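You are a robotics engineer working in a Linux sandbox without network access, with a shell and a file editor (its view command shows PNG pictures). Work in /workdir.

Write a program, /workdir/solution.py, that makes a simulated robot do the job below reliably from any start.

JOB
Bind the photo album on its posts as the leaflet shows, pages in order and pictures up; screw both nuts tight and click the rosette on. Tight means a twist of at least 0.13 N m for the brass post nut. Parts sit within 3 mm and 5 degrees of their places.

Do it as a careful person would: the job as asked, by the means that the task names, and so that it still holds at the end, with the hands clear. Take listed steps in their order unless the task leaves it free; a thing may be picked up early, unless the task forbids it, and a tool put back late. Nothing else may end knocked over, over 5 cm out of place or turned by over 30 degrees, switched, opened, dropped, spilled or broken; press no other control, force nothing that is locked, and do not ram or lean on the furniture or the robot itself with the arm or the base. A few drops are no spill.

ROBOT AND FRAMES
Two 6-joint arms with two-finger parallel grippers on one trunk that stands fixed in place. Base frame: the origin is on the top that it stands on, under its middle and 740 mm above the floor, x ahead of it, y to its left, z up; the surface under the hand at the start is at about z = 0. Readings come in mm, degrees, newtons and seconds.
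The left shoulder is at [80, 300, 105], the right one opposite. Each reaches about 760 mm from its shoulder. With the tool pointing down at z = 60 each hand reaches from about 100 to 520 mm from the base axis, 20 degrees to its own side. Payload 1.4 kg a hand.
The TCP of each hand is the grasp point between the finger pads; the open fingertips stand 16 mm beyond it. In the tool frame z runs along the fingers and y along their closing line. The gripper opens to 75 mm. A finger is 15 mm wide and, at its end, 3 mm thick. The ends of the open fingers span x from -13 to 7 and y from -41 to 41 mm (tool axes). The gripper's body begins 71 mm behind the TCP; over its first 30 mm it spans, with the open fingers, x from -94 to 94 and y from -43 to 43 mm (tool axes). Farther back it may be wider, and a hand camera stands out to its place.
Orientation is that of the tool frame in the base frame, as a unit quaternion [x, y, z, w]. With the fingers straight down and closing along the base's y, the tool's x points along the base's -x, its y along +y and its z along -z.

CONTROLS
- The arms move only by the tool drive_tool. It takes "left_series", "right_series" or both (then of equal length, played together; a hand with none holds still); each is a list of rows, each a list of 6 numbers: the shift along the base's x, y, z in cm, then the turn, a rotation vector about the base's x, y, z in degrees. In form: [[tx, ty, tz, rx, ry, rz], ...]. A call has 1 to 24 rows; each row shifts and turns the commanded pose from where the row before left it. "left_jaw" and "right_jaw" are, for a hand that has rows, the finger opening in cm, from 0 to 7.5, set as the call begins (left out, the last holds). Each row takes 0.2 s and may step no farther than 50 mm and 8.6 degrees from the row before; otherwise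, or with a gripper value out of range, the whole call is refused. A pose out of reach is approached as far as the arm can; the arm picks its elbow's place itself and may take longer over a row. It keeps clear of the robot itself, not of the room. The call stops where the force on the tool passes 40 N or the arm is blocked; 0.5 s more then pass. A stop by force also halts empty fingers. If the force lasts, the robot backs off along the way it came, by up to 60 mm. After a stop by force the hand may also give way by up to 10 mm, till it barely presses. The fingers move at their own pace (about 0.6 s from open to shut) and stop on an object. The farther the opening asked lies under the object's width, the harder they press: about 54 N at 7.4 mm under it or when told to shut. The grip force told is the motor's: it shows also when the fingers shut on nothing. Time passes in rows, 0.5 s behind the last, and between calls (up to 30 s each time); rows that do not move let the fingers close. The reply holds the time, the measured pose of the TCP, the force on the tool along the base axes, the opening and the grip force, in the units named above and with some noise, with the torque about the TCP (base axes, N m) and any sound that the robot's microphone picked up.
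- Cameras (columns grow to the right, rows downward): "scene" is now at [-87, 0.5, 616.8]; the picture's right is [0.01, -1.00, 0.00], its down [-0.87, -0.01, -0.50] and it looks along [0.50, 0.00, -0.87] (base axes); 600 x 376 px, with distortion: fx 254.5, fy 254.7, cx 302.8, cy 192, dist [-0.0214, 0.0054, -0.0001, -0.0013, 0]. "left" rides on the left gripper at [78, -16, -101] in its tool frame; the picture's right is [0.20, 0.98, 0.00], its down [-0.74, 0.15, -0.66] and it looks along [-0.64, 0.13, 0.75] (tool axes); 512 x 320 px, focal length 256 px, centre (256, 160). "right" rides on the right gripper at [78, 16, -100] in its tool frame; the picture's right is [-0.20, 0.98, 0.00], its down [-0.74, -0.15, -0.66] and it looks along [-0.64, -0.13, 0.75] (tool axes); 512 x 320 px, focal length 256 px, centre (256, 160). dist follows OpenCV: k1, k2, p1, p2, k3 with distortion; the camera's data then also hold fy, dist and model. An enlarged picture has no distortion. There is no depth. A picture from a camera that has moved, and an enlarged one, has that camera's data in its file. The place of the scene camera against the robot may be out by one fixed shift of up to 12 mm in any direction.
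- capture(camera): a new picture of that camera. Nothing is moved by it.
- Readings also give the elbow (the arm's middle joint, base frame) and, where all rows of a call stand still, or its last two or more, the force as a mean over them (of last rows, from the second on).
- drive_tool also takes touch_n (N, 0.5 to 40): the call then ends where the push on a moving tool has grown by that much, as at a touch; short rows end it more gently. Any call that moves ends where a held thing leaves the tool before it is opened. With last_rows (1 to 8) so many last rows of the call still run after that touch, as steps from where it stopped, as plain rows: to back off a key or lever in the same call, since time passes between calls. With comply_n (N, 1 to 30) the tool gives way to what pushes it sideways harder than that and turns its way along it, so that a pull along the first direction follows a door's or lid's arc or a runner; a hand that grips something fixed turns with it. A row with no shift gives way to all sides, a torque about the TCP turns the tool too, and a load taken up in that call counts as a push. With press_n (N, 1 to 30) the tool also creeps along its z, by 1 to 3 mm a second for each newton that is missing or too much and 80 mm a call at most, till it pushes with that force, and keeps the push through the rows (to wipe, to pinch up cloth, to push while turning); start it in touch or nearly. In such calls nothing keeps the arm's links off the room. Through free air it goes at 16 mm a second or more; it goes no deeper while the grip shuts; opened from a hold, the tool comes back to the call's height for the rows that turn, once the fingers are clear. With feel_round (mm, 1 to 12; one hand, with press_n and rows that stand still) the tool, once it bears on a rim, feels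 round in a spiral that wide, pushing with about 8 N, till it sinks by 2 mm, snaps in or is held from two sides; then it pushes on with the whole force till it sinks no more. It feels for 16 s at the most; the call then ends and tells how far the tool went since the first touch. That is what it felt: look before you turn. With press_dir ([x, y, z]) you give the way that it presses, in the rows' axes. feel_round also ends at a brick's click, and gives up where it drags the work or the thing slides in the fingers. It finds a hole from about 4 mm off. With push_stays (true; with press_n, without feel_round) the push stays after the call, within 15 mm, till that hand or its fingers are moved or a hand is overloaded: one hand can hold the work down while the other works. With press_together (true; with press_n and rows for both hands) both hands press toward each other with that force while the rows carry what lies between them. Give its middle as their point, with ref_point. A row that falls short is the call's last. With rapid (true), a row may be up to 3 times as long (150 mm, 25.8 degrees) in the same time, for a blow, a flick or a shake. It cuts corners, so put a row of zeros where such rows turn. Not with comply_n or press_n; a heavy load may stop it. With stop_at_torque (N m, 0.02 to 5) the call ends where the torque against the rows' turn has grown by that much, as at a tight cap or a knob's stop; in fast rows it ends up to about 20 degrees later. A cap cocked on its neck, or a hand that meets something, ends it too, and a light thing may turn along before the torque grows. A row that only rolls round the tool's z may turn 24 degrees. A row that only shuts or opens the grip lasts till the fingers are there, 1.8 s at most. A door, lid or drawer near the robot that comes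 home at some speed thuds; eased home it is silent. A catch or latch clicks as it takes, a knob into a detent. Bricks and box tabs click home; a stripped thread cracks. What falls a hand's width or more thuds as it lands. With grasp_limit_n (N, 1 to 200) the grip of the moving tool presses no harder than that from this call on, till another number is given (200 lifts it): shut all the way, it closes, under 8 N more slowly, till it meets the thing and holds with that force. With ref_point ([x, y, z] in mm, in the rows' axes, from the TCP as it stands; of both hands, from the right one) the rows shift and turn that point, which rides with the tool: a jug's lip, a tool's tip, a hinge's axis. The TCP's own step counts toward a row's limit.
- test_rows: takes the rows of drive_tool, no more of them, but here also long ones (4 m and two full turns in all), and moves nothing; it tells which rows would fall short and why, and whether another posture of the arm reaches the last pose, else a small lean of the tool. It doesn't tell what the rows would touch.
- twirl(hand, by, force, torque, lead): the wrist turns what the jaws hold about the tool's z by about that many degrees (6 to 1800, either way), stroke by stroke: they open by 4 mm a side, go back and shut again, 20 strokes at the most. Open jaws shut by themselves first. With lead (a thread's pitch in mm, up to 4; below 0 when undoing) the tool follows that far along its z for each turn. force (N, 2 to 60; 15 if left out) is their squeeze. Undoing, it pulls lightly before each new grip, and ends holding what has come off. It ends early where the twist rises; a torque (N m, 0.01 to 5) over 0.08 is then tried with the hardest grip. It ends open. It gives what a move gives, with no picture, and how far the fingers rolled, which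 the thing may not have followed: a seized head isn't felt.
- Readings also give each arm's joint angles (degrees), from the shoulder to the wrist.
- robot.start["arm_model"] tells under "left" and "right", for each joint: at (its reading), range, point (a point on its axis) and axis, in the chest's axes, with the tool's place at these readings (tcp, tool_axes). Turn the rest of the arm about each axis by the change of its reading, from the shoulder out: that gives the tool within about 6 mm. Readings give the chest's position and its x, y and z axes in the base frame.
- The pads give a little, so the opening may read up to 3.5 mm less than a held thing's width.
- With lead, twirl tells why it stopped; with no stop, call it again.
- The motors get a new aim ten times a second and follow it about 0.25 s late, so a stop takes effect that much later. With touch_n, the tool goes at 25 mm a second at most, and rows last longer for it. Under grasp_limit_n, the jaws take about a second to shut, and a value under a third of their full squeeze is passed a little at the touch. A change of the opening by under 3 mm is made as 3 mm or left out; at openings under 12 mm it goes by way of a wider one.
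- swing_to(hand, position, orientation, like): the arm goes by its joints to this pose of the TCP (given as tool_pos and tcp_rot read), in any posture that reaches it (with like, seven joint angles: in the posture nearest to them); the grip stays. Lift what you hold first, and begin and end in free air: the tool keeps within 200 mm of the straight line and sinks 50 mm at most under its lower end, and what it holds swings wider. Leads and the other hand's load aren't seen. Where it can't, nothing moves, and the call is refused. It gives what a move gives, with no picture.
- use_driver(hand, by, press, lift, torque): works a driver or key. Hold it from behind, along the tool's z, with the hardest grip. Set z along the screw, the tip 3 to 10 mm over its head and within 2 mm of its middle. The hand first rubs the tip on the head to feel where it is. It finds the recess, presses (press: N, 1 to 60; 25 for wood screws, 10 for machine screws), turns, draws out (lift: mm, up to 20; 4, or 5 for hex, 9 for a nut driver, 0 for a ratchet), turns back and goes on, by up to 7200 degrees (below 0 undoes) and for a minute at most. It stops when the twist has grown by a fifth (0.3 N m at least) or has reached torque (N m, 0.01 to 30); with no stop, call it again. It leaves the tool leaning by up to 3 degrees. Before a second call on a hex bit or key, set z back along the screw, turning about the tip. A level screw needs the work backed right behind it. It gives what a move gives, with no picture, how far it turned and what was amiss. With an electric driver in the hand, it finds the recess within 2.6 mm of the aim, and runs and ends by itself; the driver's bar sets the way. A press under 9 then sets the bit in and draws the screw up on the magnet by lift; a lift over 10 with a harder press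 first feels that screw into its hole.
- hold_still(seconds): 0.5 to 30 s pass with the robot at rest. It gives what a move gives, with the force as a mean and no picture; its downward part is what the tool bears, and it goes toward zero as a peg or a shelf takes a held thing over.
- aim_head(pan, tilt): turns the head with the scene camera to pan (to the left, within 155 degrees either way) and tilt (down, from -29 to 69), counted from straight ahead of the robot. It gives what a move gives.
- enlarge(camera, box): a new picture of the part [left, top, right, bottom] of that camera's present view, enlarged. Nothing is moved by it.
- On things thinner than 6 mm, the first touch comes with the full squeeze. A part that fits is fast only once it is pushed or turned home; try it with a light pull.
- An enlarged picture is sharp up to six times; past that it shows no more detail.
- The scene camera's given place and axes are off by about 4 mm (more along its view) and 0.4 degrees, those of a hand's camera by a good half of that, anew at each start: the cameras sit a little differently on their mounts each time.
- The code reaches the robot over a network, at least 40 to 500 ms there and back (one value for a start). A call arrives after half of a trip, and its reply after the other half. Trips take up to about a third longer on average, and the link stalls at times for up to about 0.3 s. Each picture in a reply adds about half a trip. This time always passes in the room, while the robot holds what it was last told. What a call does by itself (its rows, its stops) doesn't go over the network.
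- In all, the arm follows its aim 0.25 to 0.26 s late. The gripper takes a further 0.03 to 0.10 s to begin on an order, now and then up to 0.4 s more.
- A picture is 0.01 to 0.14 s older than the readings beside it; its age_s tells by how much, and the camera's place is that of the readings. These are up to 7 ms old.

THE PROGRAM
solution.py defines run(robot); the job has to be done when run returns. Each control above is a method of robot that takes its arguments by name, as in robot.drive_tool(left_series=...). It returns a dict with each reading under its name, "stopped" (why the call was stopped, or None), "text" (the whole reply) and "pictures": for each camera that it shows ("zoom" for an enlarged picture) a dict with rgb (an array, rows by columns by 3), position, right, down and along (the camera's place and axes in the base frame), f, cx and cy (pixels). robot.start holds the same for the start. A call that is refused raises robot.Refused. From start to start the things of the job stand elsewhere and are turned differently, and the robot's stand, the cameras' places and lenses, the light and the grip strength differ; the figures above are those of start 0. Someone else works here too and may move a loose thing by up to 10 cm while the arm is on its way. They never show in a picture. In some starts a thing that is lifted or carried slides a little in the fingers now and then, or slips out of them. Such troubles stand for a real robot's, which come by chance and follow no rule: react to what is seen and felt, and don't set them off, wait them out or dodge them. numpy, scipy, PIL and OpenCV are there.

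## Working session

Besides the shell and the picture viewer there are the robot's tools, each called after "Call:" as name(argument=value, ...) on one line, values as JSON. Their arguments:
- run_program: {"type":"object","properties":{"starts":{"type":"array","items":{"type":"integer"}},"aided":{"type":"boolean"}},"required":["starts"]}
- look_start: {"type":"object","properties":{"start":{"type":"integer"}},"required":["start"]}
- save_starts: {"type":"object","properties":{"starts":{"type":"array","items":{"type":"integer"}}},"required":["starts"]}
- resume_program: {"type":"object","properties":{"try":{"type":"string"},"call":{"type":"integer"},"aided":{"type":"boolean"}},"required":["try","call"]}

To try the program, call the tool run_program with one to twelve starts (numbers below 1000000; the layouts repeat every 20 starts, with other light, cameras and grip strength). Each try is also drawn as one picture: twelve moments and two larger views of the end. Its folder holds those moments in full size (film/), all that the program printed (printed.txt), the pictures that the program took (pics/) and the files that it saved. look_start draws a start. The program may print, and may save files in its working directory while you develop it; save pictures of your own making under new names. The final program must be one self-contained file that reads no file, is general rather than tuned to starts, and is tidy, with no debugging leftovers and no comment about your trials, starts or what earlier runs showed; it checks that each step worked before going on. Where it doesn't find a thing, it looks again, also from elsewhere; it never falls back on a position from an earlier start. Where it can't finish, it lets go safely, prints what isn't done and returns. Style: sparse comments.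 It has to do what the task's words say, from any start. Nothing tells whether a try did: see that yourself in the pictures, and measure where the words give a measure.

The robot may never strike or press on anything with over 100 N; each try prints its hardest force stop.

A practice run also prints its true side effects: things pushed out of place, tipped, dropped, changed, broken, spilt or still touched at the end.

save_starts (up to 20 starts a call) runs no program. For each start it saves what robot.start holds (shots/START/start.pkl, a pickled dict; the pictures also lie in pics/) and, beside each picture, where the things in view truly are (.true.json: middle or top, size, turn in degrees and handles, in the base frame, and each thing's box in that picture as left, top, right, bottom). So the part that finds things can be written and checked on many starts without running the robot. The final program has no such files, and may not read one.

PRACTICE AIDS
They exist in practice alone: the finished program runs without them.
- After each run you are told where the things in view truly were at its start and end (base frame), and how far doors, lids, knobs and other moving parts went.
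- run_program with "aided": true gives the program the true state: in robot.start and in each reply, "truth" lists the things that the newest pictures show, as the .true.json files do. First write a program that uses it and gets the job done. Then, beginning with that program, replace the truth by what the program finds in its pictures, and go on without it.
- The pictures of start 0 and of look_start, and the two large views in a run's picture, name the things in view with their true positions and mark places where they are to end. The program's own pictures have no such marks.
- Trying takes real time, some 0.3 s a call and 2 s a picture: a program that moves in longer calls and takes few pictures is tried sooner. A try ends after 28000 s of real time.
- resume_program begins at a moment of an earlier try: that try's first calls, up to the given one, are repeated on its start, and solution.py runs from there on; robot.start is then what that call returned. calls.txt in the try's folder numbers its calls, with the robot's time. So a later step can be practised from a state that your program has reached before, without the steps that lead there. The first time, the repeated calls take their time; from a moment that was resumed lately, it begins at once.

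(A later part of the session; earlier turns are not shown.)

View /workdir/runs/074_start364/film.png

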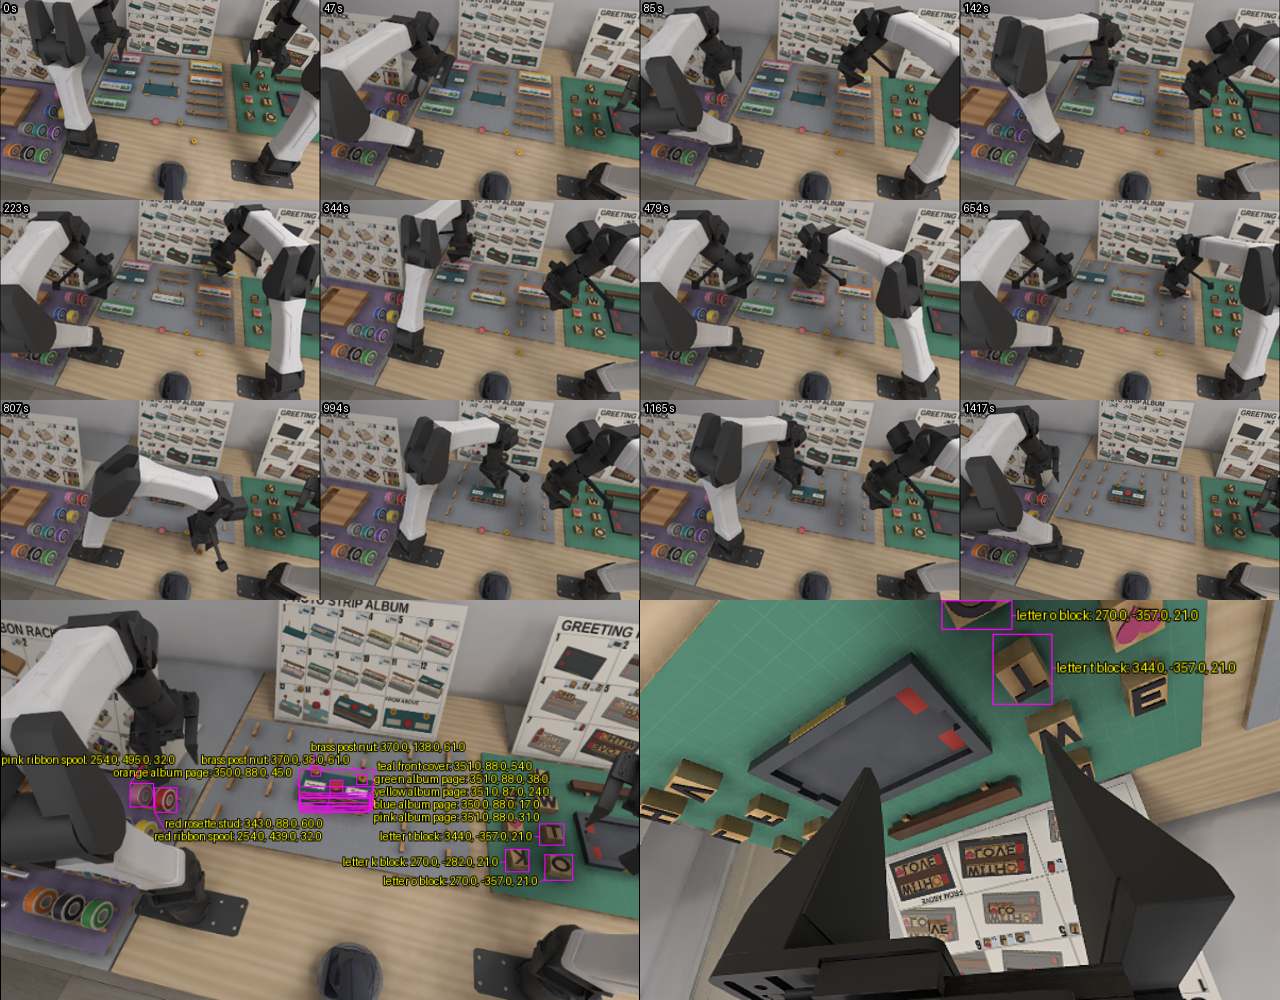

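View /workdir/runs/074_start370/film.png

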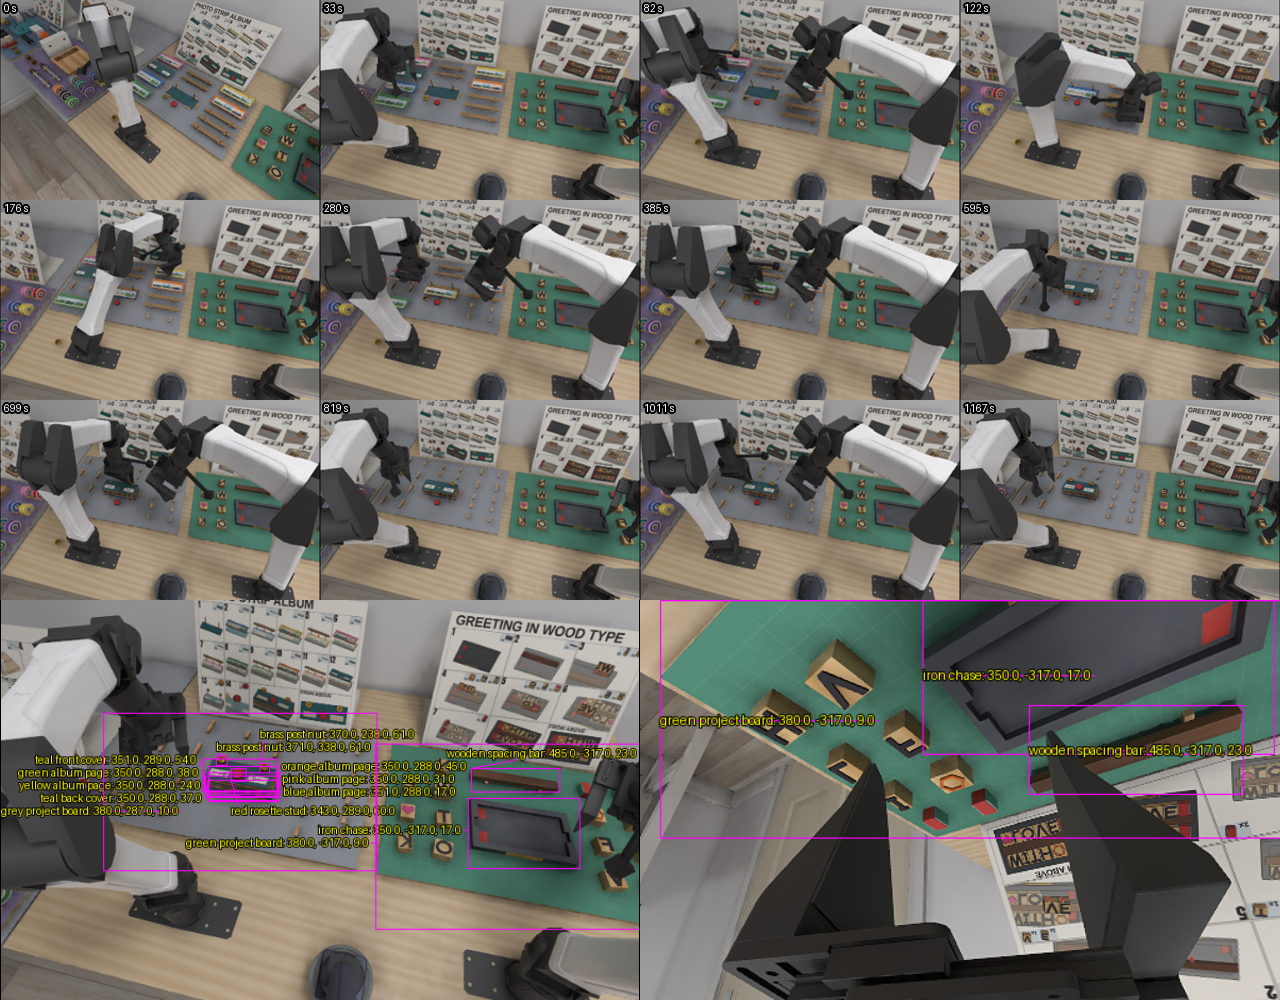

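```bash
cd /workdir && for d in runs/074_start*; do echo "$d: $(tr '\n' '|' < $d/printed.txt | cut -c1-300)"; done; ls runs/074_start364 | head; sed -n 1,3p runs/074_start364/calls.txt | cut -c1-300; grep -n -i "left the tool\|thud\|snap\|crack" runs/074_start*/calls.txt | cut -c1-260 | head -40
```

```text
runs/074_start360: The album is bound.|
runs/074_start361: The album is bound.|
runs/074_start362: The album is bound.|
runs/074_start364: Trouble with the rosette: the left arm was stopped on its way: stopped in row 8 (left hand): the held thing left the tool; the commanded pose is now the measured one.|Trouble with the rosette: the rosette part slipped out of the fingers.|The album is bound.|
runs/074_start365: The album is bound.|
runs/074_start367: The album is bound.|
runs/074_start370: Trouble with the second nut: the nut part slipped out of the fingers.|The album is bound.|
runs/074_start371: The album is bound.|
runs/074_start372: The album is bound.|
runs/074_start374: The album is bound.|
runs/074_start377: The album is bound.|
runs/074_start378: The album is bound.|
calls.txt
film
film.png
pics
printed.txt
solution.py
1 1.7 s drive_tool
2 5.1 s drive_tool
3 6.9 s drive_tool
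```

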